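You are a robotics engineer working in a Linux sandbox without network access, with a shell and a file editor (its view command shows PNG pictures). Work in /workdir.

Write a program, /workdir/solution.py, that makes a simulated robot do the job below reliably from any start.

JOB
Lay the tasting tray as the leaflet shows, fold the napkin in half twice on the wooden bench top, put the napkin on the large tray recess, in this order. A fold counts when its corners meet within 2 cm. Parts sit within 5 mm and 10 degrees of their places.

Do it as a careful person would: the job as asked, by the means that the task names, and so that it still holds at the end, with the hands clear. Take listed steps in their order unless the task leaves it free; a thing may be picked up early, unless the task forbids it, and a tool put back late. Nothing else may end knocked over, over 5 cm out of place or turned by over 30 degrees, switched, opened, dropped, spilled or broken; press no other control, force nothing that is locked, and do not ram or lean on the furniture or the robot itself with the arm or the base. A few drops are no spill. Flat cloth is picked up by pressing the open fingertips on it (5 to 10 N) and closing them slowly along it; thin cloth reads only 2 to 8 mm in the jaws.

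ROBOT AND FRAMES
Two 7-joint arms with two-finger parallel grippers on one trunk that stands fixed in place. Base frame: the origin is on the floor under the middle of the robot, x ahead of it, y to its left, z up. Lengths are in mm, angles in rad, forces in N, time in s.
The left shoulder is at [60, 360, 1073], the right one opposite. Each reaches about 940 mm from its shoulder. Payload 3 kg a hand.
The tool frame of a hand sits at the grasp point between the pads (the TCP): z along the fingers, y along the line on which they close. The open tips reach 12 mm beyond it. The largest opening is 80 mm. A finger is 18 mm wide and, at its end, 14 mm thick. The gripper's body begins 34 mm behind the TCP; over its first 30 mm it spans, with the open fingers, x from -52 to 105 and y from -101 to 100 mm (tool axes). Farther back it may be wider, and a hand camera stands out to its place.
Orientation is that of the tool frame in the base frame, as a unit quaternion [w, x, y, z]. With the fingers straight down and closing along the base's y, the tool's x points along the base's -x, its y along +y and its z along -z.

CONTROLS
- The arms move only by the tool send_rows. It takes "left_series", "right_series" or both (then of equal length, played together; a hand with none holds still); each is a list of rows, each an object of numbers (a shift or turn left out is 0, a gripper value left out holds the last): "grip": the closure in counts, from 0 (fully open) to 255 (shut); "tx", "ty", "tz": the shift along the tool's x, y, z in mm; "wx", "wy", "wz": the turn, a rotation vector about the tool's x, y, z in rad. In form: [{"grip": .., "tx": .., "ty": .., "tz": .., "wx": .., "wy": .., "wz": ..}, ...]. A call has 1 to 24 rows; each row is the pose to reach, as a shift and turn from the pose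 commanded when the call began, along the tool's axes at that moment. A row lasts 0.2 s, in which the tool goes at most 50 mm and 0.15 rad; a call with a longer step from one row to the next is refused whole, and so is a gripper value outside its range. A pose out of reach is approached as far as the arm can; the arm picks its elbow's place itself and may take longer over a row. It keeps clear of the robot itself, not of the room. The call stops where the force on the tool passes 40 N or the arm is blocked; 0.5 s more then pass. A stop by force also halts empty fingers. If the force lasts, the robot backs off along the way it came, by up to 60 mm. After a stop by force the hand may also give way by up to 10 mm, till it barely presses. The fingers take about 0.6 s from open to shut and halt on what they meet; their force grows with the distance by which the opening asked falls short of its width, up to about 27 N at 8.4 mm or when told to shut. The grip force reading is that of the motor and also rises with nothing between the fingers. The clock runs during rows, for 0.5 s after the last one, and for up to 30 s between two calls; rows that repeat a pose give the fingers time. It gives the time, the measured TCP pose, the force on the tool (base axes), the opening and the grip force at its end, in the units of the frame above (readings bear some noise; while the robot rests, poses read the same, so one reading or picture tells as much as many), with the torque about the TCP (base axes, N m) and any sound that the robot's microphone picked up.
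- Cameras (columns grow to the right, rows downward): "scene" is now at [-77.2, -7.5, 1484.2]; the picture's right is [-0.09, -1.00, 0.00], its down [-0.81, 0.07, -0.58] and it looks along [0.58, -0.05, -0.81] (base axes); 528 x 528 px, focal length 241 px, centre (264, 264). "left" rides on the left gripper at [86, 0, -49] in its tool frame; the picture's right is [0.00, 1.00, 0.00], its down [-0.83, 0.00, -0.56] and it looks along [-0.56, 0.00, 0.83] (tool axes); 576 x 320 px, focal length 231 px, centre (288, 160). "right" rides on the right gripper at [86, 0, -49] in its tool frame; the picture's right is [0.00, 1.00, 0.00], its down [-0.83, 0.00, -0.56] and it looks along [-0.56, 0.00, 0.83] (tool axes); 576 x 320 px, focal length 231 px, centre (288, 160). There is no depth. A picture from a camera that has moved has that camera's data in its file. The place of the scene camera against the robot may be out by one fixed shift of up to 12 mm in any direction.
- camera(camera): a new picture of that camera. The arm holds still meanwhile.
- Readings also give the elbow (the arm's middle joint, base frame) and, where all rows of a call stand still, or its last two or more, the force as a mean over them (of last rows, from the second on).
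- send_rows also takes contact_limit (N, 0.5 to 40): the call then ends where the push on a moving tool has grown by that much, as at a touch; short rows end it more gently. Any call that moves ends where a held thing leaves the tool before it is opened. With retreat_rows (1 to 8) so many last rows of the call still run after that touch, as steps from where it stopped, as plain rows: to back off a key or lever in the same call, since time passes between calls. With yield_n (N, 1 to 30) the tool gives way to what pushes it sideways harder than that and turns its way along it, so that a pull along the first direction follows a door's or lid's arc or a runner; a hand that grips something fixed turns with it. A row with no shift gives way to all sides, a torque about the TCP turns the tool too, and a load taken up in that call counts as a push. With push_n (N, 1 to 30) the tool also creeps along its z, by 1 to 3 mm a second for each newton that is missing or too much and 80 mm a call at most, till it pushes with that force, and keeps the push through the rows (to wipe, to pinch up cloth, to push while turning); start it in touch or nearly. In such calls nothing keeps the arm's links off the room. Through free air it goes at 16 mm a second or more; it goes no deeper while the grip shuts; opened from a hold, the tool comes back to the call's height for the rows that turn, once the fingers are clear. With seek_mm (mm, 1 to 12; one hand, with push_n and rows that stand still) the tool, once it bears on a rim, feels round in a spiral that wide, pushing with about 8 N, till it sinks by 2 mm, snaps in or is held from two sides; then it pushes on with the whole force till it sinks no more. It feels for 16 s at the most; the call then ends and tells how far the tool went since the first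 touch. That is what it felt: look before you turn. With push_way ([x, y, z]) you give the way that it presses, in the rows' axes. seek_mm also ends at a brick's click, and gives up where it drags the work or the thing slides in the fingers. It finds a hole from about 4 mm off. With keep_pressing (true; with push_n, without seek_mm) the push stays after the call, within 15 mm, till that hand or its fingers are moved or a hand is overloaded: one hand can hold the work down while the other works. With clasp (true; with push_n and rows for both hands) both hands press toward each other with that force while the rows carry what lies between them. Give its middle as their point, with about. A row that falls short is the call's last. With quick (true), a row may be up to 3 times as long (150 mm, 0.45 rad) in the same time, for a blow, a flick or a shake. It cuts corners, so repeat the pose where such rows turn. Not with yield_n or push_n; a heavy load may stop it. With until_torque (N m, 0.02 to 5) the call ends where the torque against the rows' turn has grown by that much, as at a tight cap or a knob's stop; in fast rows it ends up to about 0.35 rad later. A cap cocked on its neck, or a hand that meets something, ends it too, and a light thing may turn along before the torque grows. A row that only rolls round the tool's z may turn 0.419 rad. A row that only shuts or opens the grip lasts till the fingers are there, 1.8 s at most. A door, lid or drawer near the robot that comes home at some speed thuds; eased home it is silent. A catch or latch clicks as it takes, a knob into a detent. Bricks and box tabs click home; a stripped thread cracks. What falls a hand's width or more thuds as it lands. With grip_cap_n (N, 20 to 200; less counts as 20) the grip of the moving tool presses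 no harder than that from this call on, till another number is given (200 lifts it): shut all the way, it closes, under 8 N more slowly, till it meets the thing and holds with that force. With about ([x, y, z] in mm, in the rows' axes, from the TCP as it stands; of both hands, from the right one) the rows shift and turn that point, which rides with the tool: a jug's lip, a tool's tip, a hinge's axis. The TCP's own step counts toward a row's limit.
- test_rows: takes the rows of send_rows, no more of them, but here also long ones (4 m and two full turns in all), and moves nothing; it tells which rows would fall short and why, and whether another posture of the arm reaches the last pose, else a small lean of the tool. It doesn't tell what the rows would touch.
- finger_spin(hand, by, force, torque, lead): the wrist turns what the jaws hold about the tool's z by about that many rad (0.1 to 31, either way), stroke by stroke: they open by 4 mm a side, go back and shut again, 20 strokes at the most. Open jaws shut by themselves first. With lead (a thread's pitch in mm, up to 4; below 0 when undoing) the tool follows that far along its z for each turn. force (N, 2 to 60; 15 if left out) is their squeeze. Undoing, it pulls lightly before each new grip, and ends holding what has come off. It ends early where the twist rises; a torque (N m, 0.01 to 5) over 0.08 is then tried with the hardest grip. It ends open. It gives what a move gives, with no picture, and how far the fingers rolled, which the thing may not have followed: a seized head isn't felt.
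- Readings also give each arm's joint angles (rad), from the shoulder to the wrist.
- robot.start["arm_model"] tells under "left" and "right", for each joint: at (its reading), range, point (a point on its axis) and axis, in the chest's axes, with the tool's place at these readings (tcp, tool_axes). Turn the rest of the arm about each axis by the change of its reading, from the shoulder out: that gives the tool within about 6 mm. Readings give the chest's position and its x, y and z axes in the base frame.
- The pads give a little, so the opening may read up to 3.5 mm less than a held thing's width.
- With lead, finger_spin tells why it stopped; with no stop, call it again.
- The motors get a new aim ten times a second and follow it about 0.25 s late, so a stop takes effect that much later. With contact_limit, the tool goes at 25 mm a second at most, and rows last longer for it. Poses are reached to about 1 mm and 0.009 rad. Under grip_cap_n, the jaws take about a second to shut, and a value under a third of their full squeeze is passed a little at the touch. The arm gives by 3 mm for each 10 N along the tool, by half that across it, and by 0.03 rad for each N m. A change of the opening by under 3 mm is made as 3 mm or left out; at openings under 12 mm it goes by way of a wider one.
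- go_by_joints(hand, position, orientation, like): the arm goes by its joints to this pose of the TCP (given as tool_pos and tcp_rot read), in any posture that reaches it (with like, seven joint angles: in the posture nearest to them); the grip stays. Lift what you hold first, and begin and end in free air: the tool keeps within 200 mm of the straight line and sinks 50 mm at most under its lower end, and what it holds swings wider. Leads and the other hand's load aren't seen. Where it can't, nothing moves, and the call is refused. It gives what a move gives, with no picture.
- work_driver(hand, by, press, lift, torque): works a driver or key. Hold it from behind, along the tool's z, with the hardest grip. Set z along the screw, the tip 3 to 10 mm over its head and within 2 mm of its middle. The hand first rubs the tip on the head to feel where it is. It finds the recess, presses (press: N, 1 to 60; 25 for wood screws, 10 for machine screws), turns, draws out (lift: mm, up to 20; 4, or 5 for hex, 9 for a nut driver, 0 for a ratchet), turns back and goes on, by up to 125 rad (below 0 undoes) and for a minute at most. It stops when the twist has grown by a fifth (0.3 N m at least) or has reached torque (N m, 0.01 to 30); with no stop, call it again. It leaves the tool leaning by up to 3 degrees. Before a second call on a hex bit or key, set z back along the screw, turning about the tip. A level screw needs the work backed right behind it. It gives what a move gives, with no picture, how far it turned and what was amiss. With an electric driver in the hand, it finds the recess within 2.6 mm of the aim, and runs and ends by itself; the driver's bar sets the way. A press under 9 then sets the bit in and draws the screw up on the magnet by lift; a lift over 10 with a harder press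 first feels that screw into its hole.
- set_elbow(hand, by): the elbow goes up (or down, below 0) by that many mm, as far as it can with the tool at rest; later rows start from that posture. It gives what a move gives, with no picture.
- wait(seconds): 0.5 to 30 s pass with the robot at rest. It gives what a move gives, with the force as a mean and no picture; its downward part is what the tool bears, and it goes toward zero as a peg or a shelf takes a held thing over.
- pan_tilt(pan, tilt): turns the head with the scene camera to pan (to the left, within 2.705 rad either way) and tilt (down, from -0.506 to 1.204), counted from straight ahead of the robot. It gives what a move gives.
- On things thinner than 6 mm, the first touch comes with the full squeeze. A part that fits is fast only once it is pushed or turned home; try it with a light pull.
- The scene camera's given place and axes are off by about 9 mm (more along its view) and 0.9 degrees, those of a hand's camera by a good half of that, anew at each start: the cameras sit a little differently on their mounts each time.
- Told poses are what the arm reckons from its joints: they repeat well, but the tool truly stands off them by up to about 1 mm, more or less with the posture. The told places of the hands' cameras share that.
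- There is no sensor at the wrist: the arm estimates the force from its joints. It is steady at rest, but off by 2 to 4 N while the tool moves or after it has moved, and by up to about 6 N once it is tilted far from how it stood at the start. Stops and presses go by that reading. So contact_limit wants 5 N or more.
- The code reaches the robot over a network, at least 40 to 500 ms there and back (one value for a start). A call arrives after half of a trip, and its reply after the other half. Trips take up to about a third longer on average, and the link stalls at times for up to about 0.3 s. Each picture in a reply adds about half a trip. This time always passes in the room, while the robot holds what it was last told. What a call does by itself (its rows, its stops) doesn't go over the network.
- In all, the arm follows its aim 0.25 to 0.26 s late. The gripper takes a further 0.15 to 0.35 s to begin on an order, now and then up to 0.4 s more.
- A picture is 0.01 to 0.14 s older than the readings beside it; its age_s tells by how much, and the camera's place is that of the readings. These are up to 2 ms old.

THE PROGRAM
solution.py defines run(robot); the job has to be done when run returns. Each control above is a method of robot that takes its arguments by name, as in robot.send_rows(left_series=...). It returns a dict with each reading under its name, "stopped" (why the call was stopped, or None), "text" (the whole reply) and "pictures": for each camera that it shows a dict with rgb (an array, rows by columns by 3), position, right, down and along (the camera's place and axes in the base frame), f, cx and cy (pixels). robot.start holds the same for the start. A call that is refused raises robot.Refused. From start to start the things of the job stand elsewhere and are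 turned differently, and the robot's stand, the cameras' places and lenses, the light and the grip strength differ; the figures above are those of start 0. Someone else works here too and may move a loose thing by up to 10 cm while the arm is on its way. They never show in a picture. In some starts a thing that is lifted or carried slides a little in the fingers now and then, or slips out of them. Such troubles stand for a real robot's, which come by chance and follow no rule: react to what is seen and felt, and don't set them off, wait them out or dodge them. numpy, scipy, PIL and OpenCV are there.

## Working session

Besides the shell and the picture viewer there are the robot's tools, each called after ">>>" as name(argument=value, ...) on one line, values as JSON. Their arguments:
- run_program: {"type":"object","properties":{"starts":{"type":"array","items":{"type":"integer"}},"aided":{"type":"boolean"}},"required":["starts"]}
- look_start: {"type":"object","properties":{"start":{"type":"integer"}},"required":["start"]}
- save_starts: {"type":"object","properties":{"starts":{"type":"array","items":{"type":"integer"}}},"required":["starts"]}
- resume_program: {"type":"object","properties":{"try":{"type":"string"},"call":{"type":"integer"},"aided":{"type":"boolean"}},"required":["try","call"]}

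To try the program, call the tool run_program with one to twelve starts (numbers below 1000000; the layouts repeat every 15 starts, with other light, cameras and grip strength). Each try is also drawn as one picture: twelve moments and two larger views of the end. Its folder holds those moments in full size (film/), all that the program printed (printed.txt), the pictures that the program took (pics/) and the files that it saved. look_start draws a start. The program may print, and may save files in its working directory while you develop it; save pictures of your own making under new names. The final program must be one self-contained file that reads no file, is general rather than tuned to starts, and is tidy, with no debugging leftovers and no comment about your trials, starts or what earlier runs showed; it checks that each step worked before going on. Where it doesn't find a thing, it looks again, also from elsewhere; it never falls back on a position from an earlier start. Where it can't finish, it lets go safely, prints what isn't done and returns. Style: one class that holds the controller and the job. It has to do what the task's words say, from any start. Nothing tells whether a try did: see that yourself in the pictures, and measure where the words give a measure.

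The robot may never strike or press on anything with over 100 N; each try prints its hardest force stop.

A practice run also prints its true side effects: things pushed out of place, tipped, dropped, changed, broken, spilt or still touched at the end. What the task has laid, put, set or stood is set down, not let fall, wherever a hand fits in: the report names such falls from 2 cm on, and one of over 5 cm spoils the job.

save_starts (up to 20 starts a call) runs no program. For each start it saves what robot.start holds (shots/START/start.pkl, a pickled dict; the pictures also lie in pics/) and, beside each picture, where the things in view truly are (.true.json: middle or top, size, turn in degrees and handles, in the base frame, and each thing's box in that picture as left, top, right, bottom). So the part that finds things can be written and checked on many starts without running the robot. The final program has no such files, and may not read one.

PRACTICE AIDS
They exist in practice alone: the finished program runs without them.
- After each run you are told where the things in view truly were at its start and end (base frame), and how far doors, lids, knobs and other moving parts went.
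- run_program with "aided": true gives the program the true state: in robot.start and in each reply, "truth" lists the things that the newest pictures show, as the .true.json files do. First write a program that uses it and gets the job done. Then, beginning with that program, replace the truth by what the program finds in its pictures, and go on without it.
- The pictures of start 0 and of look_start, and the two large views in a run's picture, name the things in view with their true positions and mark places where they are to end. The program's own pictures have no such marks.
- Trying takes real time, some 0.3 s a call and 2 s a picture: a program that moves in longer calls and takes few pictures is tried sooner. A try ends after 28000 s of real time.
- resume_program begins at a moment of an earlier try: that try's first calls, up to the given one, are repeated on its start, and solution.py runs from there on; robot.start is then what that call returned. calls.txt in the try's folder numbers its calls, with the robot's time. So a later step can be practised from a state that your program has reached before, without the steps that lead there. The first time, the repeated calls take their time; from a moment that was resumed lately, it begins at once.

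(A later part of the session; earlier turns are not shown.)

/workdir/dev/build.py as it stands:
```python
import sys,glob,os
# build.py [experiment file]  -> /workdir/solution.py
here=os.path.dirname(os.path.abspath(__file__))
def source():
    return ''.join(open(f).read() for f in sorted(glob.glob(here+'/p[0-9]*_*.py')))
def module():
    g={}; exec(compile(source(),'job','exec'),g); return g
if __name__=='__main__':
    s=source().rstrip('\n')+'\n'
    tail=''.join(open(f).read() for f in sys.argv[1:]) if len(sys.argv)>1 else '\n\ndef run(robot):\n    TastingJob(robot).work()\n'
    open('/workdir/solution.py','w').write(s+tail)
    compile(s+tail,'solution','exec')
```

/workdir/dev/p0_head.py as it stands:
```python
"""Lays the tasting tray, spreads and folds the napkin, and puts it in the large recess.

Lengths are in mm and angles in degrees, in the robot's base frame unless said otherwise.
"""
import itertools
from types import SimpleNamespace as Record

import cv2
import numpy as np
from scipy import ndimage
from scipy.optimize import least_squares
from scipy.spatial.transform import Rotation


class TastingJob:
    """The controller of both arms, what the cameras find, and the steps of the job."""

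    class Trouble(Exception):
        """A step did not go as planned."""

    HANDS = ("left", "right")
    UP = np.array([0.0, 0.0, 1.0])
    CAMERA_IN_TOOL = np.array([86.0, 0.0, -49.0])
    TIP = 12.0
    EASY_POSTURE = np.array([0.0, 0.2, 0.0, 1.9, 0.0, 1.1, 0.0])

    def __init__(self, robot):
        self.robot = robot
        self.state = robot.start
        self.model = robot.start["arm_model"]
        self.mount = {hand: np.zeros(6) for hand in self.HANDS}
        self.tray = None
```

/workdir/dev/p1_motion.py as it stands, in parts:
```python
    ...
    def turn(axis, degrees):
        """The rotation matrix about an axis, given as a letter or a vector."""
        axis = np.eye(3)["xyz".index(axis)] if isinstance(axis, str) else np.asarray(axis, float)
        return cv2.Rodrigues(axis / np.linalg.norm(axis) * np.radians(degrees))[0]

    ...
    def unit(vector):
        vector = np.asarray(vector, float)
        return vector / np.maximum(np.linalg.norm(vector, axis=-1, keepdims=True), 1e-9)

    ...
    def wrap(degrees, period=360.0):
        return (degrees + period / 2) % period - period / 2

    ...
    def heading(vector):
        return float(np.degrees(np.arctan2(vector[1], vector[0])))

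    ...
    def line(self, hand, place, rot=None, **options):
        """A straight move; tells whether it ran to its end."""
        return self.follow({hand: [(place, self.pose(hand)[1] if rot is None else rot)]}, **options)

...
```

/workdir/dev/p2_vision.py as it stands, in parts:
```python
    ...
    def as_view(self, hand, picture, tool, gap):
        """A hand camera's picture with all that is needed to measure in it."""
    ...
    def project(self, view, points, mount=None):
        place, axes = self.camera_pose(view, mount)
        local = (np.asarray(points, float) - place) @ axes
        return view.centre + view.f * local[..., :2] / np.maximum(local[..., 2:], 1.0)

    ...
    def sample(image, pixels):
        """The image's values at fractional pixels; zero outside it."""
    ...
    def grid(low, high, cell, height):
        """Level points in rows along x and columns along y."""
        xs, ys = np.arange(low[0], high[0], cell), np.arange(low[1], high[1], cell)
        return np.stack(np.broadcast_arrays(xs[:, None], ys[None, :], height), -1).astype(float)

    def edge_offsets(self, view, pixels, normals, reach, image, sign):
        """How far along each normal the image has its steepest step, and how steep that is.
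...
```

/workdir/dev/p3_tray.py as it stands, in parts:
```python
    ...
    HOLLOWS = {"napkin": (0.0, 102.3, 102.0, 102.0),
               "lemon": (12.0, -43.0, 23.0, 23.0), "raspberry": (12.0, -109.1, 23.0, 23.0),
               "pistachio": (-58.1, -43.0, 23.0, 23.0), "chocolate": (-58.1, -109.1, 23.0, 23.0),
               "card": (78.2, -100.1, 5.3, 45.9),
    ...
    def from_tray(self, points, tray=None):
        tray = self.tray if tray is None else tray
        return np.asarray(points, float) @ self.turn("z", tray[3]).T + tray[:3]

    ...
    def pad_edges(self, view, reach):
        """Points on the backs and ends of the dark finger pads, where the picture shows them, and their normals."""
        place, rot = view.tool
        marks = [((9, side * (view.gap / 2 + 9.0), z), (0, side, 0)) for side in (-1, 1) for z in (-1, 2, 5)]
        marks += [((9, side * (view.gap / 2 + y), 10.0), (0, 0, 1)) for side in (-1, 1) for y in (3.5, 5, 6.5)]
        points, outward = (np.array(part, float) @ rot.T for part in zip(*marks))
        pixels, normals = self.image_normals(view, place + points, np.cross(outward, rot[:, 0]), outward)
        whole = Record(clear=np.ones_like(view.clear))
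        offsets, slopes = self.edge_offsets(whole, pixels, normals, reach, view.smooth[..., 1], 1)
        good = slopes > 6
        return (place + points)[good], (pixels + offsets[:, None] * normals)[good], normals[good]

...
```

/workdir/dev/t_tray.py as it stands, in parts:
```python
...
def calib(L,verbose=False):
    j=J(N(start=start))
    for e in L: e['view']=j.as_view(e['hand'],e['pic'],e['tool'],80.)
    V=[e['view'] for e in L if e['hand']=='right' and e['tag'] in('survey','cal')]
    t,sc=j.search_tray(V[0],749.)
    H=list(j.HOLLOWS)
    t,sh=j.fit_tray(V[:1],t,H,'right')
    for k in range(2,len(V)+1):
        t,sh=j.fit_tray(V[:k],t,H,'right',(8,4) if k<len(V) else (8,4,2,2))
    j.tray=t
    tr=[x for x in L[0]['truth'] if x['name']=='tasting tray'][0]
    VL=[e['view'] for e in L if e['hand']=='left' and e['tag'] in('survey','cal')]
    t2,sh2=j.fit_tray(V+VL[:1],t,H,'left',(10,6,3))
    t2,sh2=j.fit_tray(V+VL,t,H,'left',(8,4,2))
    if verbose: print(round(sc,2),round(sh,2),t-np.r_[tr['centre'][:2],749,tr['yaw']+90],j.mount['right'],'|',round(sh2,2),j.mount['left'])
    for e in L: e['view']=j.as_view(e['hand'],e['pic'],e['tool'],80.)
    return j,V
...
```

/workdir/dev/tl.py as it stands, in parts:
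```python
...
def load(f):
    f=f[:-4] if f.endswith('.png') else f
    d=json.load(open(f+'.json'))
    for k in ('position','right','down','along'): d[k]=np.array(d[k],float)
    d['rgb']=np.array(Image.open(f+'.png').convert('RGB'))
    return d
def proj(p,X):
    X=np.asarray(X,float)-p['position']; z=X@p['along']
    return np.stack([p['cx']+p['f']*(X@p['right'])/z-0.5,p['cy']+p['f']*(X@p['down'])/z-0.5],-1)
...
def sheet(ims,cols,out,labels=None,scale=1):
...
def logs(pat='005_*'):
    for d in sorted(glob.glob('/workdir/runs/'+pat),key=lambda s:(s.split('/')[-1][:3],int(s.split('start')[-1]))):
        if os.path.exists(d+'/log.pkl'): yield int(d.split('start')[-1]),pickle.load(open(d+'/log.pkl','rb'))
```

```bash
cd /workdir/dev; sed -i 's/view.gap \/ 2 + 9.0)/view.gap \/ 2 + 9.3)/; s/(view.gap \/ 2 + y), 10.0)/(view.gap \/ 2 + y), 9.9)/' p3_tray.py
sed -i "s/    j.tray=t$/    t,sh=j.fit_tray(V,t,H,'right',(4,2),True)\n    j.tray=t/; s/    t2,sh2=j.fit_tray(V+VL,t,H,'left',(8,4,2))/    t2,sh2=j.fit_tray(V+VL,t,H,'left',(8,4,2)); t2,sh2=j.fit_tray(V+VL,t,H,'left',(4,2),True)/; s/,80.)/,79.9)/" t_tray.py; python3 t_tray.py
cat > t_col.py <<'EOF'
from t_tray import *
W=Image.new('RGB',(900,900),'white'); d=ImageDraw.Draw(W)
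def ch(c): c=np.asarray(c,float)+4; return np.stack([np.log(c[...,0]/c[...,1]),np.log(c[...,2]/c[...,1])],-1)
rng=np.random.default_rng(0)
def dot(p,c,r=1):
    x,y=450+p[0]*450,450-p[1]*400; d.ellipse([x-r,y-r,x+r,y+r],fill=c)
ALL=[]
for s,L in logs():
    j,V=calib(L); ALL.append((s,j.mount,j.tray,L))
    for h in j.HANDS:
        ref=None; rr=[]
        for e in L:
            if e['hand']!=h: continue
            v=e['view']
            P=j.grid((570,j.tray[1]-200),(950,j.tray[1]+560),10,740.).reshape(-1,3); u=j.project(v,P); ok=j.sample(v.clear,u)>.99
            c=j.sample(v.smooth,u)[ok]; cc=ch(c)
            hist,xe,ye=np.histogram2d(cc[:,0],cc[:,1],bins=60,range=[[0.1,.7],[-.7,-.1]]); hist=cv2.GaussianBlur(hist,(0,0),2); i,k=np.unravel_index(hist.argmax(),hist.shape)
            if ref is None: ref=np.array([xe[i],ye[k]])
            rr.append((xe[i],ye[k]))
            for t in e['truth']:
                if t['name']=='iced petit four': pts=np.array(t['centre'])+rng.uniform(-16,16,(25,3))
                elif t['name']=='napkin': pts=np.array(t['centre'])+rng.uniform(-40,40,(15,3))*[1,1,0]
                elif t['name']=='cake fork': pts=np.array(t['centre'])+(np.c_[rng.uniform(-3,3,6),rng.uniform(-55,-5,6),np.zeros(6)])@j.turn('z',t['yaw']).T
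                elif t['name']=='flavour card' and e['tag']=='flavour card A': pts=np.array(t['centre'])+(np.c_[rng.uniform(-40,40,60),np.zeros(60),rng.uniform(-15,30,60)])@j.turn('z',t['yaw']).T
                elif t['name']=='large tray recess': pts=np.array(t['top'])+rng.uniform(-90,90,(6,3))*[1,1,0]
                else: continue
                u=j.project(v,pts); ok=j.sample(v.clear,u)>.99
                for c1 in j.sample(v.smooth,u)[ok]: dot(ch(c1)-ref,'black' if t['name']=='flavour card' else 'cyan' if 'recess' in t['name'] else tuple(int(x) for x in c1))
        if s in(1,2,10): print(s,h,np.array(rr).T)
for k in np.arange(-1,1.1,.2): d.text((450+k*450,885),'%.1f'%k,fill='black'); d.text((0,450-k*400),'%.1f'%k,fill='black')
d.ellipse([445,445,455,455],outline='red'); W.save('/tmp/a.png')
pickle.dump([(s,m,t) for s,m,t,L in ALL],open('cal.pkl','wb'))
EOF
python3 t_col.py
```

```text
0.82 1.0 [ 0.77  0.12 -0.35 -0.18] [-2.29  2.32  1.46  0.13 -0.42 -0.35] | 0.97 [  0.31   3.78 -12.97   0.35   0.32   0.07]
0.79 1.0 [-0.31  0.12 -0.49  0.06] [3.56 2.29 1.26 0.06 0.24 0.52] | 0.97 [ 2.27 -2.04 -4.21 -0.12  0.29  0.22]
0.8 1.0 [-0.18 -0.06 -0.15  0.34] [-3.45 -2.06 -3.74  0.2  -0.08 -0.39] | 0.99 [ 1.6  -0.44  7.19  0.51  0.25 -0.03]
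0.71 0.98 [ 1.83 -0.71  0.43 -0.29] [-4.45  1.26 -1.95  0.03  0.08 -0.21] | 0.98 [ 1.59  0.06  3.84  0.14  0.23 -0.24]
0.77 1.0 [-0.85 -0.11 -0.56  0.15] [ 0.42 -1.41  2.9  -0.24  0.51 -0.34] | 1.0 [-4.37 -3.28 -1.71  0.23 -0.12  0.21]
0.78 1.0 [ 0.78 -0.08 -0.09 -0.15] [ 0.84  1.69  6.25 -0.57  0.47 -0.3 ] | 0.91 [-6.95 -1.71 -0.93 -0.06  0.2  -0.53]
0.74 0.99 [0.69 0.25 0.02 0.11] [  4.53  -1.   -10.48   0.23   0.17   0.25] | 0.98 [ -2.91  -1.07 -12.77  -0.16   0.02   0.07]
0.74 0.97 [ 0.35 -0.2   0.05  0.13] [-0.47 -2.36  8.45  0.03  0.1  -0.42] | 0.93 [ 1.17 -4.06 -2.25 -0.31  0.28 -0.38]
0.71 1.0 [-0.23  1.62 -0.86  0.67] [-0.46  2.85 -4.91  0.13  0.72  0.34] | 0.99 [ 1.67 -3.16  6.21  0.31 -0.2   0.37]
0.75 1.0 [ 0.11 -0.66 -0.39 -0.02] [ 0.93  1.6  -1.51 -0.13  0.07 -0.8 ] | 1.0 [ 0.45  3.05 -3.15 -0.14 -0.37  0.35]
1 left [[ 0.21  0.23  0.1   0.22  0.22]
 [-0.34 -0.36 -0.27 -0.34 -0.35]]
1 right [[ 0.17  0.16  0.28  0.18  0.18  0.17  0.18  0.17  0.18  0.17  0.18  0.17  0.18  0.18  0.18  0.17  0.18]
 [-0.32 -0.29 -0.37 -0.32 -0.31 -0.32 -0.32 -0.32 -0.33 -0.31 -0.32 -0.32 -0.33 -0.32 -0.33 -0.3  -0.32]]
2 left [[ 0.24  0.1   0.25  0.25  0.24  0.24  0.24  0.24  0.24  0.24]
 [-0.3  -0.23 -0.31 -0.32 -0.31 -0.31 -0.3  -0.31 -0.32 -0.31]]
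2 right [[ 0.22  0.1   0.1   0.1   0.1   0.22  0.22  0.22  0.22  0.22  0.22  0.21  0.22]
 [-0.3  -0.21 -0.22 -0.21 -0.21 -0.3  -0.3  -0.29 -0.3  -0.29 -0.29 -0.27 -0.28]]
10 left [[ 0.17  0.17  0.19  0.16  0.16  0.17  0.18  0.16]
 [-0.28 -0.29 -0.29 -0.29 -0.28 -0.28 -0.28 -0.29]]
10 right [[ 0.18  0.3   0.32  0.2   0.2   0.18  0.17  0.19  0.2   0.18  0.17  0.18  0.19  0.18  0.19]
 [-0.3  -0.36 -0.35 -0.3  -0.29 -0.3  -0.3  -0.3  -0.3  -0.3  -0.3  -0.28 -0.29 -0.27 -0.28]]
```

View /tmp/a.png

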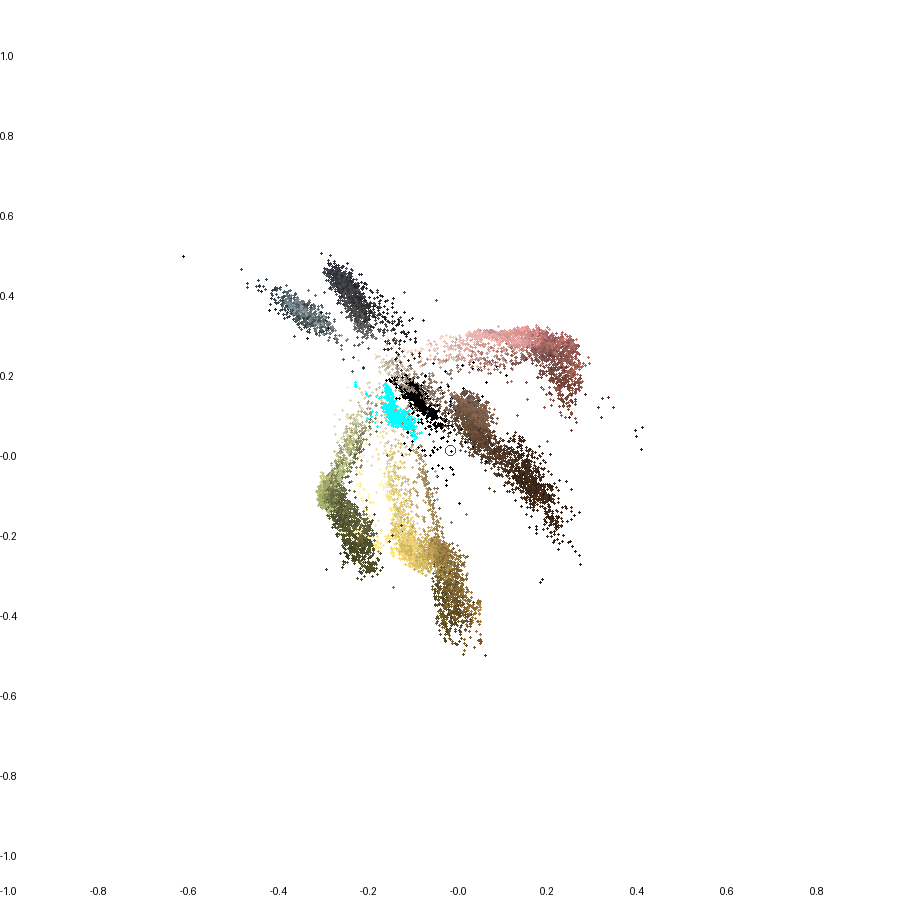

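```bash
cd /workdir/dev; cat >> t_tray.py <<'EOF'
EOF
cat > data.py <<'EOF'
import build,pickle,time,numpy as np
from tl import *
from types import SimpleNamespace as N
J=build.module()['TastingJob']
np.set_printoptions(precision=2,suppress=True,linewidth=150)
start=pickle.load(open('/workdir/shots/0/start.pkl','rb'))
def jobs(only=None):
    cal={s:(m,t) for s,m,t in pickle.load(open('/workdir/dev/cal.pkl','rb'))}
    for s,L in logs():
        if only and s not in only: continue
        j=J(N(start=start)); j.mount,j.tray=cal[s]
        for e in L: e['view']=j.as_view(e['hand'],e['pic'],e['tool'],79.9)
        if hasattr(j,'learn_wood'):
            for e in L:
                if e['tag']=='survey': j.learn_wood(e['view'])
        yield s,j,L
def target(e):
    c=[t for t in e['truth'] if t['name']==e['tag'][:-2]]
    p=e['pic']; return min(c,key=lambda t:np.linalg.norm(proj(p,t['centre'])-[288,160]))
EOF
python3 -c "
from data import *
ims=[]
for s,j,L in jobs((5,13)):
  for e in L:
    if not e['tag'].endswith('A'): continue
    t=target(e); v=e['view']; R=j.turn('z',t['yaw']); c=np.array(t['centre'])
    a=np.arange(-70,70,.25); b=np.arange(-40,40,.25)
    if 'fork' in e['tag']: P=np.stack(np.broadcast_arrays(b[:,None],a[None],0.),-1)
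    elif 'card' in e['tag']: P=np.stack(np.broadcast_arrays(a[None],0.,-b[:,None]),-1)
    else: P=np.stack(np.broadcast_arrays(b[:,None],a[None],14.),-1)
    im=Image.fromarray(j.sample(v.rgb,j.project(v,c+P@R.T)).astype(np.uint8)); d=ImageDraw.Draw(im)
    for k in range(-70,70,10): d.line([(k*4+280,0),(k*4+280,8)],fill='red'); d.text((k*4+275,10),str(k),fill='red')
    for k in range(-30,40,10): d.line([(0,k*4+160),(8,k*4+160)],fill='red'); d.text((10,k*4+155),str(k),fill='red')
    ims.append(im)
sheet([ims[i] for i in (0,1,3,4,6,9,10,11,13)],3,'/tmp/a.png')
"
```

```text
(no output)
```

View /tmp/a.png

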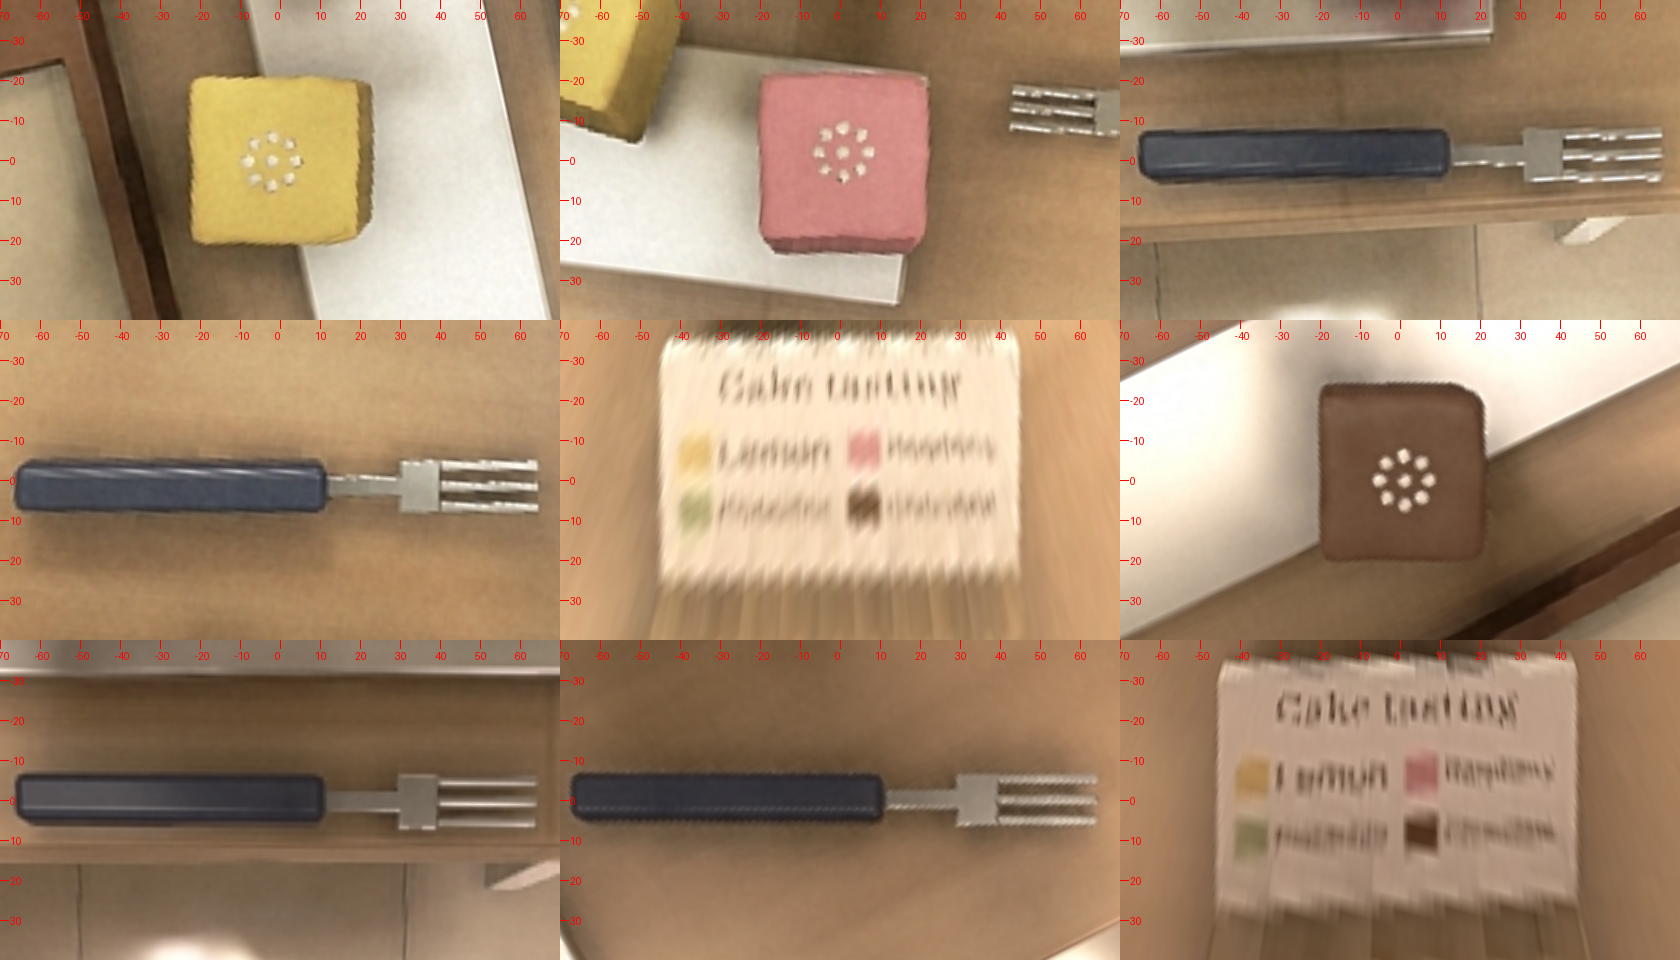

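```bash
cd /workdir/dev; cat > p4_parts.py <<'EOF'
    # ------------------------------------------------------------------ colours

    @staticmethod
    def chroma(rgb):
        logs = np.log(rgb + 4.0)
        return np.stack([logs[..., 0] - logs[..., 1], logs[..., 2] - logs[..., 1]], -1)

    def bench_samples(self, view):
        """Colours of the bench around the tray, most of which are bare wood."""
        points = self.grid((-230, -220), (170, 580), 6, -self.TRAY_BASE).reshape(-1, 3)
        pixels = self.project(view, self.from_tray(points[(np.abs(points[:, :2]) > self.TRAY_HALF + 8).any(1)]))
        return self.sample(view.smooth, pixels)[self.sample(view.clear, pixels) > 0.99]

    def learn_wood(self, view):
        """Takes the bench's wood as the reference that cancels this camera's colour cast."""
        tints = self.chroma(self.bench_samples(view))
        tints = tints[tints[:, 0] - tints[:, 1] > 0.25]
        tint = np.median(tints, 0)
        for _ in range(5):
            tint = tints[np.linalg.norm(tints - tint, axis=1) < 0.08].mean(0)
        self.wood[view.hand] = tint

    def tones(self, view):
        """Three images that are zero on lit wood: rosy (against green), cool (against warm) and light."""
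        if not hasattr(view, "tones"):
            tint = self.chroma(view.smooth) - self.wood[view.hand]
            rosy, cool = tint @ [0.85, 0.5], tint @ [-0.5, 0.85]
            light = np.log(view.smooth[..., 1] + 4.0)
            woody = (np.abs(rosy) < 0.035) & (np.abs(cool) < 0.08)
            light -= np.percentile(light[woody] if woody.sum() > 2000 else light, 60)
            view.tones = np.stack([rosy, cool, light], -1).astype(np.float32)
        return view.tones

    def likeness(self, view, name):
        """An image that is one where the colour is that of the named thing, and zero where it is not."""
        rosy, cool, light = np.moveaxis(self.tones(view), -1, 0)

        def ramp(values, none, full):
            return np.clip((values - none) / (full - none), 0, 1)

        if name in ("lemon", "pistachio"):
            yellow = np.maximum(ramp(rosy - 0.3 * cool, -0.27, -0.21), ramp(view.smooth[..., 0], 245, 252))
            return ramp(rosy, -0.05, -0.16) * ramp(cool, 0.3, 0.2) * (yellow if name == "lemon" else 1 - yellow)
        if name == "raspberry":
            return ramp(rosy, 0.06, 0.2) * ramp(cool, 0.45, 0.35) * ramp(cool - 0.15 * light, -0.02, 0.08)
        if name == "chocolate":
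            return ramp(light, -0.15, -0.6) * ramp(rosy, 0.01, 0.05) * ramp(rosy, 0.22, 0.17) * ramp(cool, 0.3, 0.2)
        if name == "card":
            return ramp(cool, 0.02, 0.16) * ramp(cool, 0.4, 0.3) * ramp(np.abs(rosy), 0.12, 0.07)
        if name == "napkin":
            return ramp(cool, 0.18, 0.3) * ramp(rosy, -0.04, -0.08) * ramp(rosy + 0.1 * cool, -0.3, -0.22)
        return ramp(cool, 0.12, 0.38) * ramp(light, -0.05, -0.45) * ramp(rosy, -0.1, -0.06)

    # ------------------------------------------------------------------ finding the parts

    # Half sizes and edge radius of what is fitted: a whole cake, a fork's handle, the card's paper.
    SHAPES = {"cake": ((20.6, 20.6, 16.4), 3.0), "fork": ((38.0, 5.8, 6.0), 2.0), "card": ((0.6, 44.0, 29.3), 0.3)}
    # The height of that shape's middle above what the part stands on.
    STANCE = {"cake": 16.4, "fork": 6.0, "card": 37.7}
    CAKES = ("lemon", "raspberry", "pistachio", "chocolate")

    def new_part(self, name, place, yaw):
        kind = "cake" if name in self.CAKES else name
        return Record(name=name, kind=kind, place=np.array(place, float), rot=self.turn("z", yaw), support=0.0)

    def hull_points(self, kind):
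        half, radius = self.SHAPES[kind]
        ways = self.unit([w for w in itertools.product((0, 1), repeat=3) if any(w)])
        return np.concatenate([(np.array(half) - radius + radius * ways) * signs
                               for signs in itertools.product((-1, 1), repeat=3)])

    def outline(self, view, part):
        """Points along a part's outline in the picture (part frame), their pixels and outward normals."""
        corners = self.hull_points(part.kind)
        pixels = self.project(view, part.place + corners @ part.rot.T)
        order = cv2.convexHull(pixels.astype(np.float32), returnPoints=False).ravel()
        points, normals = [], []
        for a, b in zip(order, np.roll(order, -1)):
            count = min(int(np.linalg.norm(pixels[b] - pixels[a]) / 3), 14)
            normal = self.unit(pixels[b] - pixels[a])[::-1] * [1, -1]
            for t in (np.arange(count) + 0.5) / max(count, 1):
                points.append(corners[a] + t * (corners[b] - corners[a]))
                normals.append(normal * np.sign(normal @ (pixels[a] - pixels.mean(0))))
        points = np.array(points).reshape(-1, 3)
        return points, self.project(view, part.place + points @ part.rot.T), np.array(normals).reshape(-1, 2)

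    def pearls(self, view, part):
        """The pixel of the ring of sugar pearls on a cake's top, or None."""
        patch = self.grid((-15, -15), (15.1, 15.1), 0.75, self.SHAPES["cake"][0][2] + 0.8)
        inside = np.linalg.norm(patch[..., :2], axis=-1) < 15
        pixels = self.project(view, part.place + patch[inside] @ part.rot.T)
        white = np.log(self.sample(view.smooth[..., 2], pixels) + 10)
        white -= np.median(white)
        peak = np.percentile(white, 97)
        if peak < 0.07 or self.sample(view.clear, pixels).mean() < 0.8:
            return None
        weights = np.clip(white / peak - 0.3, 0, 0.4)
        middle = weights @ patch[inside] / weights.sum()
        spread = np.sqrt(weights @ np.sum((patch[inside] - middle) ** 2, 1) / weights.sum())
        return self.project(view, part.place + part.rot @ middle) if 4 < spread < 8 else None

    def fit_part(self, part, views, slack, reaches=(5, 3, 2), frame=None):
        """A part with its pose fitted to its outline in the pictures. slack gives how far it may well be
        shifted along, and turned about, the axes of frame. Its support is the share of the outline seen."""
        frame = np.eye(3) if frame is None else frame
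        fitted = Record(**vars(part))
        values = np.zeros(6)
        top = np.array([0, 0, self.SHAPES["cake"][0][2] + 0.8])

        def posed(values):
            return part.place + frame @ values[:3], cv2.Rodrigues(frame @ np.radians(values[3:]))[0] @ part.rot

        for index, reach in enumerate(reaches):
            edges, marks, total = [], [], 0
            for view in views:
                points, pixels, normals = self.outline(view, fitted)
                if len(points) == 0:
                    continue
                scale = max(1.0, view.f / np.linalg.norm(fitted.place - view.place) / 1.3)
                span = np.ceil(reach * scale) if index < len(reaches) - 1 else reach
                likeness = self.likeness(view, part.name)
                offsets, slopes = self.edge_offsets(view, pixels, normals, span, likeness, -1)
                good = slopes > 0.08
                if index == len(reaches) - 1:
                    offsets, slopes = self.edge_offsets(view, pixels, normals, span, np.sqrt(view.smooth), 0)
                    good = (slopes > 0.25) & (self.sample(likeness, pixels - 3.5 * normals) > 0.25)
                total += np.sum(self.sample(view.clear, pixels + (span + 1) * normals) > 0.99)
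                edges.append((view, points[good], (pixels + offsets[:, None] * normals)[good], normals[good]))
                ring = self.pearls(view, fitted) if part.kind == "cake" else None
                if ring is not None:
                    marks.append((view, ring))

            def misses(values):
                place, rot = posed(values)
                return np.concatenate([np.zeros(0)] + [
                    np.sum((self.project(view, place + points @ rot.T) - found) * normals, 1)
                    for view, points, found, normals in edges])

            def residuals(values):
                place, rot = posed(values)
                rings = [np.tile(self.project(view, place + rot @ top) - ring, 6) for view, ring in marks]
                return np.concatenate([misses(values), *rings, np.tile(0.7 * values / slack, 4)])

            values = least_squares(residuals, values, loss="cauchy", f_scale=reach / 2.5, max_nfev=25).x
            fitted.place, fitted.rot = posed(values)
            fitted.support = float(np.sum(np.abs(misses(values)) < 1.3) / max(total, 15))
            fitted.pearls = len(marks)
        return fitted

    def bench_window(self, cell, height, near=None, reach=150):
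        """Level points over the part of the bench where things may be, or around a point."""
        low, high = self.tray[:2] + [-320, -330], self.tray[:2] + [130, 640]
        if near is not None:
            low, high = np.maximum(low, near[:2] - reach), np.minimum(high, near[:2] + reach)
        return self.grid(low, high, cell, height)

    @staticmethod
    def ring_mean(image, inner, outer):
        offsets = np.arange(-int(outer), int(outer) + 1)
        distance = np.hypot(offsets[:, None], offsets[None, :])
        kernel = ((distance >= inner) & (distance <= outer)).astype(np.float32)
        return cv2.filter2D(image, -1, kernel / kernel.sum(), borderType=cv2.BORDER_CONSTANT)

    def find_cake(self, view, name, near=None):
        """The named cake in a picture, or None."""
        cell, half = 1.5, self.STANCE["cake"]
        points = self.bench_window(cell, self.bench + 2 * half + 4, near)
        pixels = self.project(view, points)
        like = self.sample(self.likeness(view, name) * view.clear, pixels)
        white = np.log(self.sample(view.smooth[..., 2], pixels) + 10)
        body = self.ring_mean(like, 10.5 / cell, 16.5 / cell)
        dots = self.ring_mean(white, 0, 8 / cell) - self.ring_mean(white, 10.5 / cell, 15 / cell)
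        around = self.ring_mean(like, 42 / cell, 52 / cell) * (name != "chocolate")
        score = body ** 2 * (1 - around) * (0.5 + np.clip(dots / 0.2, -0.4, 1))
        peak = np.unravel_index(np.argmax(score), score.shape)
        if score[peak] < (0.65 if name == "chocolate" else 0.4):
            return None
        fits = [self.fit_part(self.new_part(name, points[peak] - half * self.UP, yaw), [view],
                              np.array([8, 8, 3, 3, 3, 30]), (5, 3, 2)) for yaw in (0, 30, 60)]
        best = max(fits, key=lambda fit: fit.support)
        return best if best.support > 0.4 or best.pearls else None

    def find_forks(self, view):
        """All forks in a picture; a fork's x runs toward its tines."""
        points = self.bench_window(1.0, self.bench + 9)
        like = self.sample(self.likeness(view, "fork") * view.clear, self.project(view, points))
        blobs = cv2.morphologyEx((like > 0.45).astype(np.uint8), cv2.MORPH_OPEN, np.ones((6, 6), np.uint8))
        labels, count = ndimage.label(blobs)
        forks = []
        for label in range(1, count + 1):
            cells = points[labels == label]
            if not 450 < len(cells) < 2000:
                continue
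            middle = cells.mean(0)
            way = np.linalg.svd(cells - middle, full_matrices=False)[2][0]
            reach = (cells - middle) @ way
            if not 62 < np.ptp(reach) < 98:
                continue
            fork = self.fit_part(self.new_part("fork", np.r_[middle[:2], self.bench + 6], self.heading(way)),
                                 [view], np.array([10, 10, 2, 0.5, 0.5, 15]))

            def metal(sign):
                neck = np.array([(sign * x, y, -2) for y in (0, -11, 11) for x in range(42, 68, 2)], float)
                cool = self.sample(self.tones(view)[..., 1], self.project(view, fork.place + neck @ fork.rot.T))
                light = self.sample(self.tones(view)[..., 2], self.project(view, fork.place + neck @ fork.rot.T))
                both = np.stack([cool, 0.4 * light], -1).reshape(3, -1, 2)
                return np.linalg.norm(both[0] - both[1:], axis=-1).min(0).mean()

            ahead, behind = metal(1), metal(-1)
            if behind > ahead:
                fork.rot = fork.rot @ self.turn("z", 180)
            fork.sure = max(ahead, behind) > 1.6 * min(ahead, behind) + 0.02
            if fork.support > 0.5:
                forks.append(fork)
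        return forks

    def find_card(self, view, near=None):
        """The standing card in a picture taken from in front of it, or None; its x runs away from the reader."""
        cell = 2.0
        across, up = np.meshgrid(np.arange(-52, 52.1, cell), np.arange(-36, 36.1, cell))
        pattern = np.zeros(across.shape + (3,), np.float32)
        pattern[(np.abs(across) < 44) & (np.abs(up) < 29.3)] = (-0.01, 0.17, 0.15)
        pattern[(np.abs(across) < 44) & (up <= -29.3)] = (0.0, -0.08, -0.3)
        for y, z, tone in ((37, 3, (-0.15, -0.1, 0.05)), (-5, 3, (0.24, 0.14, -0.25)),
                           (37, -12, (-0.2, 0.06, -0.05)), (-5, -12, (0.08, -0.02, -0.9))):
            pattern[(np.abs(across - y) < 4.1) & (np.abs(up - z) < 4.1)] = tone
        pattern = cv2.GaussianBlur(pattern, (0, 0), 0.7)
        tones = self.tones(view) * view.clear[..., None]
        window = self.bench_window(4.0, self.bench + self.STANCE["card"], near, 130)
        middle, (deep, wide) = window.mean((0, 1)), np.ptp(window[..., :2], axis=(0, 1)) / 2
        strip = np.stack(np.broadcast_arrays(0.0, np.arange(-wide - 52, wide + 52, cell)[None, :], up[:, :1]), -1)
        best = (0.0, None, None)
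        for yaw in range(-48, 49, 12):
            rot = self.turn("z", yaw)
            extent = abs(deep * rot[0, 0]) + abs(wide * rot[1, 0])
            for depth in np.arange(-extent, extent, 5.0):
                points = middle + (strip + [depth, 0, 0]) @ rot.T
                if (points[0, 0] - view.place) @ rot[:, 0] < 40:
                    continue
                seen = self.sample(tones, self.project(view, points))
                scores = sum(weight * cv2.matchTemplate(np.ascontiguousarray(seen[..., k]),
                                                        np.ascontiguousarray(pattern[..., k]), cv2.TM_CCOEFF_NORMED)[0]
                             for k, weight in enumerate((0.45, 0.3, 0.25)))
                column = int(np.argmax(scores))
                if scores[column] > best[0]:
                    best = (scores[column], points[len(up) // 2, column + across.shape[1] // 2], yaw)
        if best[0] < 0.4:
            return None
        card = self.fit_part(self.new_part("card", best[1], best[2]), [view], np.array([8, 8, 0.5, 0.3, 0.3, 15]))
        card.match = float(best[0])
        return card if card.support > 0.35 else None

EOF
sed -i 's/^        self.tray = None/        self.wood = {}\n        self.tray = None/' p0_head.py
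cat > t_parts.py <<'EOF'
from data import *
import sys
E={}
for s,j,L in jobs():
    t0=time.time()
    for i,e in enumerate(L):
        v=e['view']
        if e['tag']=='survey':
            out=[]
            for p in [j.find_cake(v,n) for n in j.CAKES]+j.find_forks(v):
                if p is None: continue
                T=[t for t in start_truth(s) if ('petit' in t['name'] if p.kind=='cake' else 'fork' in t['name'])] if 0 else [t for t in e['truth'] if ('petit' in t['name'] if p.kind=='cake' else 'fork' in t['name'])]
                c=p.place+(27*p.rot[:,0] if p.kind=='fork' else 0)
                if not T: out.append(f'{p.name} FALSE {c}'); continue
                t=min(T,key=lambda t:np.linalg.norm(t['centre']-c))
                out.append('%s %.1f %.0fd %.2f%s'%(p.name[:4],np.linalg.norm((t['centre']-c)[:2]),j.wrap(j.heading(p.rot[:,0])-t['yaw']-90,90 if p.kind=='cake' else 360),p.support,'' if getattr(p,'sure',1) else '?'))
            print(s,e['hand'][0],' | '.join(out))
        elif e['tag'].endswith('A'):
            t=target(e); c=np.array(t['centre']); w=L[i+1]['view']
            if 'petit' in e['tag']:
                C=[p for p in (j.find_cake(v,n,c) for n in j.CAKES) if p is not None]
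                p=min(C,key=lambda p:np.linalg.norm(p.place-c)); q=j.fit_part(p,[v,w],np.array([8,8,6,8,8,20]))
                E.setdefault('cake',[]).append([*(q.place-c),j.wrap(j.heading(q.rot[:,0])-t['yaw'],90),np.degrees(np.arccos(q.rot[2,2]))-t['tilt'],q.support,q.pearls,s])
            elif 'fork' in e['tag']:
                p=min(j.find_forks(v),key=lambda p:np.linalg.norm(p.place+27*p.rot[:,0]-c)); q=j.fit_part(p,[v,w],np.array([8,8,3,1,1,20]))
                E.setdefault('fork',[]).append([*(q.place+27*q.rot[:,0]-c),j.wrap(j.heading(q.rot[:,0])-t['yaw']-90),0,q.support,p.sure,s])
            else:
                q=j.find_card(v,c)
                if q is None: print('no card',s); continue
                E.setdefault('card',[]).append([*(q.place-c),j.wrap(j.heading(q.rot[:,0])-t['yaw']-90),0,q.support,q.match,s])
for k,a in E.items():
    a=np.array(a,float); print(k,len(a),'\n mean',a.mean(0),'\n std',a.std(0),'\n min',a.min(0),'\n max',a.max(0))
print(time.time()-t0)
EOF
python3 t_parts.py
```

```text
1 r lemo 1.3 1d 1.00 | rasp 7.1 17d 0.47 | pist 0.5 -0d 0.97 | fork 1.0 -0d 1.00 | fork 0.7 0d 1.00
1 l lemo 0.7 -1d 1.00 | rasp 0.9 1d 0.80 | choc 227.7 -15d 0.27
2 r lemo 1.5 -19d 0.27 | rasp 5.9 -45d 0.31 | pist 1.6 0d 1.00 | choc 331.3 -0d 0.34 | fork 1.3 -0d 1.00 | fork 1.0 0d 1.00
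2 l lemo 1.8 1d 0.98 | rasp 6.5 0d 0.98 | pist 2.5 -2d 0.98 | choc 2.9 1d 0.85
4 r lemo 1.0 0d 1.00 | rasp 11.8 -27d 0.42 | pist 0.4 1d 1.00 | fork 1.1 0d 0.97 | fork 2.1 0d 0.97
4 l rasp 3.6 -5d 0.90
5 r lemo 1.6 -1d 1.00 | rasp 1.8 0d 0.93 | pist 4.4 1d 0.91 | choc 0.7 1d 0.78 | fork 1.6 0d 0.91 | fork 2.0 -0d 0.97
5 l pist 11.9 -1d 0.74
6 r lemo 12.9 9d 0.56 | rasp 0.6 -0d 0.88 | pist 0.7 0d 1.00 | choc 159.5 -9d 0.43 | fork 0.9 -0d 1.00 | fork 0.5 -0d 1.00
6 l lemo 1.4 -1d 1.00 | rasp 4.4 40d 0.33 | choc 0.6 -1d 1.00
7 r lemo 0.5 0d 0.96 | rasp 12.0 42d 0.33 | pist 0.3 -1d 1.00 | choc 259.6 -5d 0.27 | fork 0.5 -0d 1.00 | fork 0.2 -0d 1.00
7 l lemo 0.4 1d 0.98 | rasp 2.7 -2d 0.28 | choc 2.2 1d 0.89
no card 7
9 r lemo 1.6 -1d 0.98 | pist 6.9 1d 0.67 | fork 1.0 0d 1.00 | fork 0.9 0d 1.00
9 l lemo 1.0 23d 0.38 | rasp 1.8 -1d 0.94 | choc 276.9 -23d 0.34
10 r lemo 1.3 2d 0.81 | rasp 2.6 -1d 0.78 | pist 1.2 -0d 0.97 | fork 2.2 1d 1.00 | fork 0.9 0d 1.00
10 l lemo 17.1 40d 0.18 | rasp 2.9 2d 0.62 | choc 259.5 34d 0.40
no card 10
13 r lemo 0.5 0d 0.96 | pist 0.6 -0d 0.97 | fork 0.3 -0d 1.00
13 l lemo 2.9 4d 0.94 | rasp 2.3 -1d 0.97 | choc 18.9 21d 0.22
14 r lemo 0.0 0d 1.00 | rasp 9.5 5d 0.70 | pist 0.4 0d 1.00 | fork 1.1 0d 1.00 | fork 0.2 -0d 1.00
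14 l lemo 7.8 0d 0.73 | rasp 1.0 -0d 1.00 | choc 247.9 -8d 0.36
no card 14
cake 39 
 mean [-2.86 -1.74  0.93  0.38  1.73  0.88  1.92  7.18] 
 std [14.7  11.21  2.88  2.49  5.82  0.14  0.27  4.18] 
 min [-93.37 -70.75  -3.    -0.88  -3.81   0.1    1.     1.  ] 
 max [ 1.14  1.14 17.7  15.45 34.86  1.    2.   14.  ]
fork 20 
 mean [ 0.03  0.41 -0.21 -0.06  0.    0.97  1.    7.1 ] 
 std [0.46 0.69 0.57 0.25 0.   0.03 0.   4.16] 
 min [-0.6  -1.23 -1.5  -0.48  0.    0.9   1.    1.  ] 
 max [ 1.12  1.26  0.86  0.61  0.    1.    1.   14.  ]
card 7 
 mean [-0.15  0.21  4.84  0.05  0.    0.95  0.57  5.71] 
 std [0.3  0.62 0.35 0.31 0.   0.06 0.1  3.84] 
 min [-0.61 -0.85  4.35 -0.57  0.    0.81  0.44  1.  ] 
 max [ 0.43  1.06  5.52  0.35  0.    1.    0.72 13.  ]
2.4842703342437744
```

```bash
cd /workdir/dev; cat > t_like.py <<'EOF'
from data import *
ims=[]
for s,j,L in jobs((1,4,7,9,13)):
    for e in L:
        if e['tag']=='survey' and e['hand']=='right':
            v=e['view']; a=np.stack([j.likeness(v,n) for n in ('chocolate','card','fork')],-1); b=np.stack([j.likeness(v,n) for n in ('raspberry','pistachio','napkin')],-1)+j.likeness(v,'lemon')[...,None]*[1,1,0]
            ims+=[x[::-1,::-1].astype(np.uint8) for x in (v.rgb*(.5+.5*v.clear[...,None]),a*255,np.clip(b,0,1)*255)]
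sheet(ims,3,'/tmp/a.png',scale=.85)
EOF
python3 t_like.py
```

```text
(no output)
```

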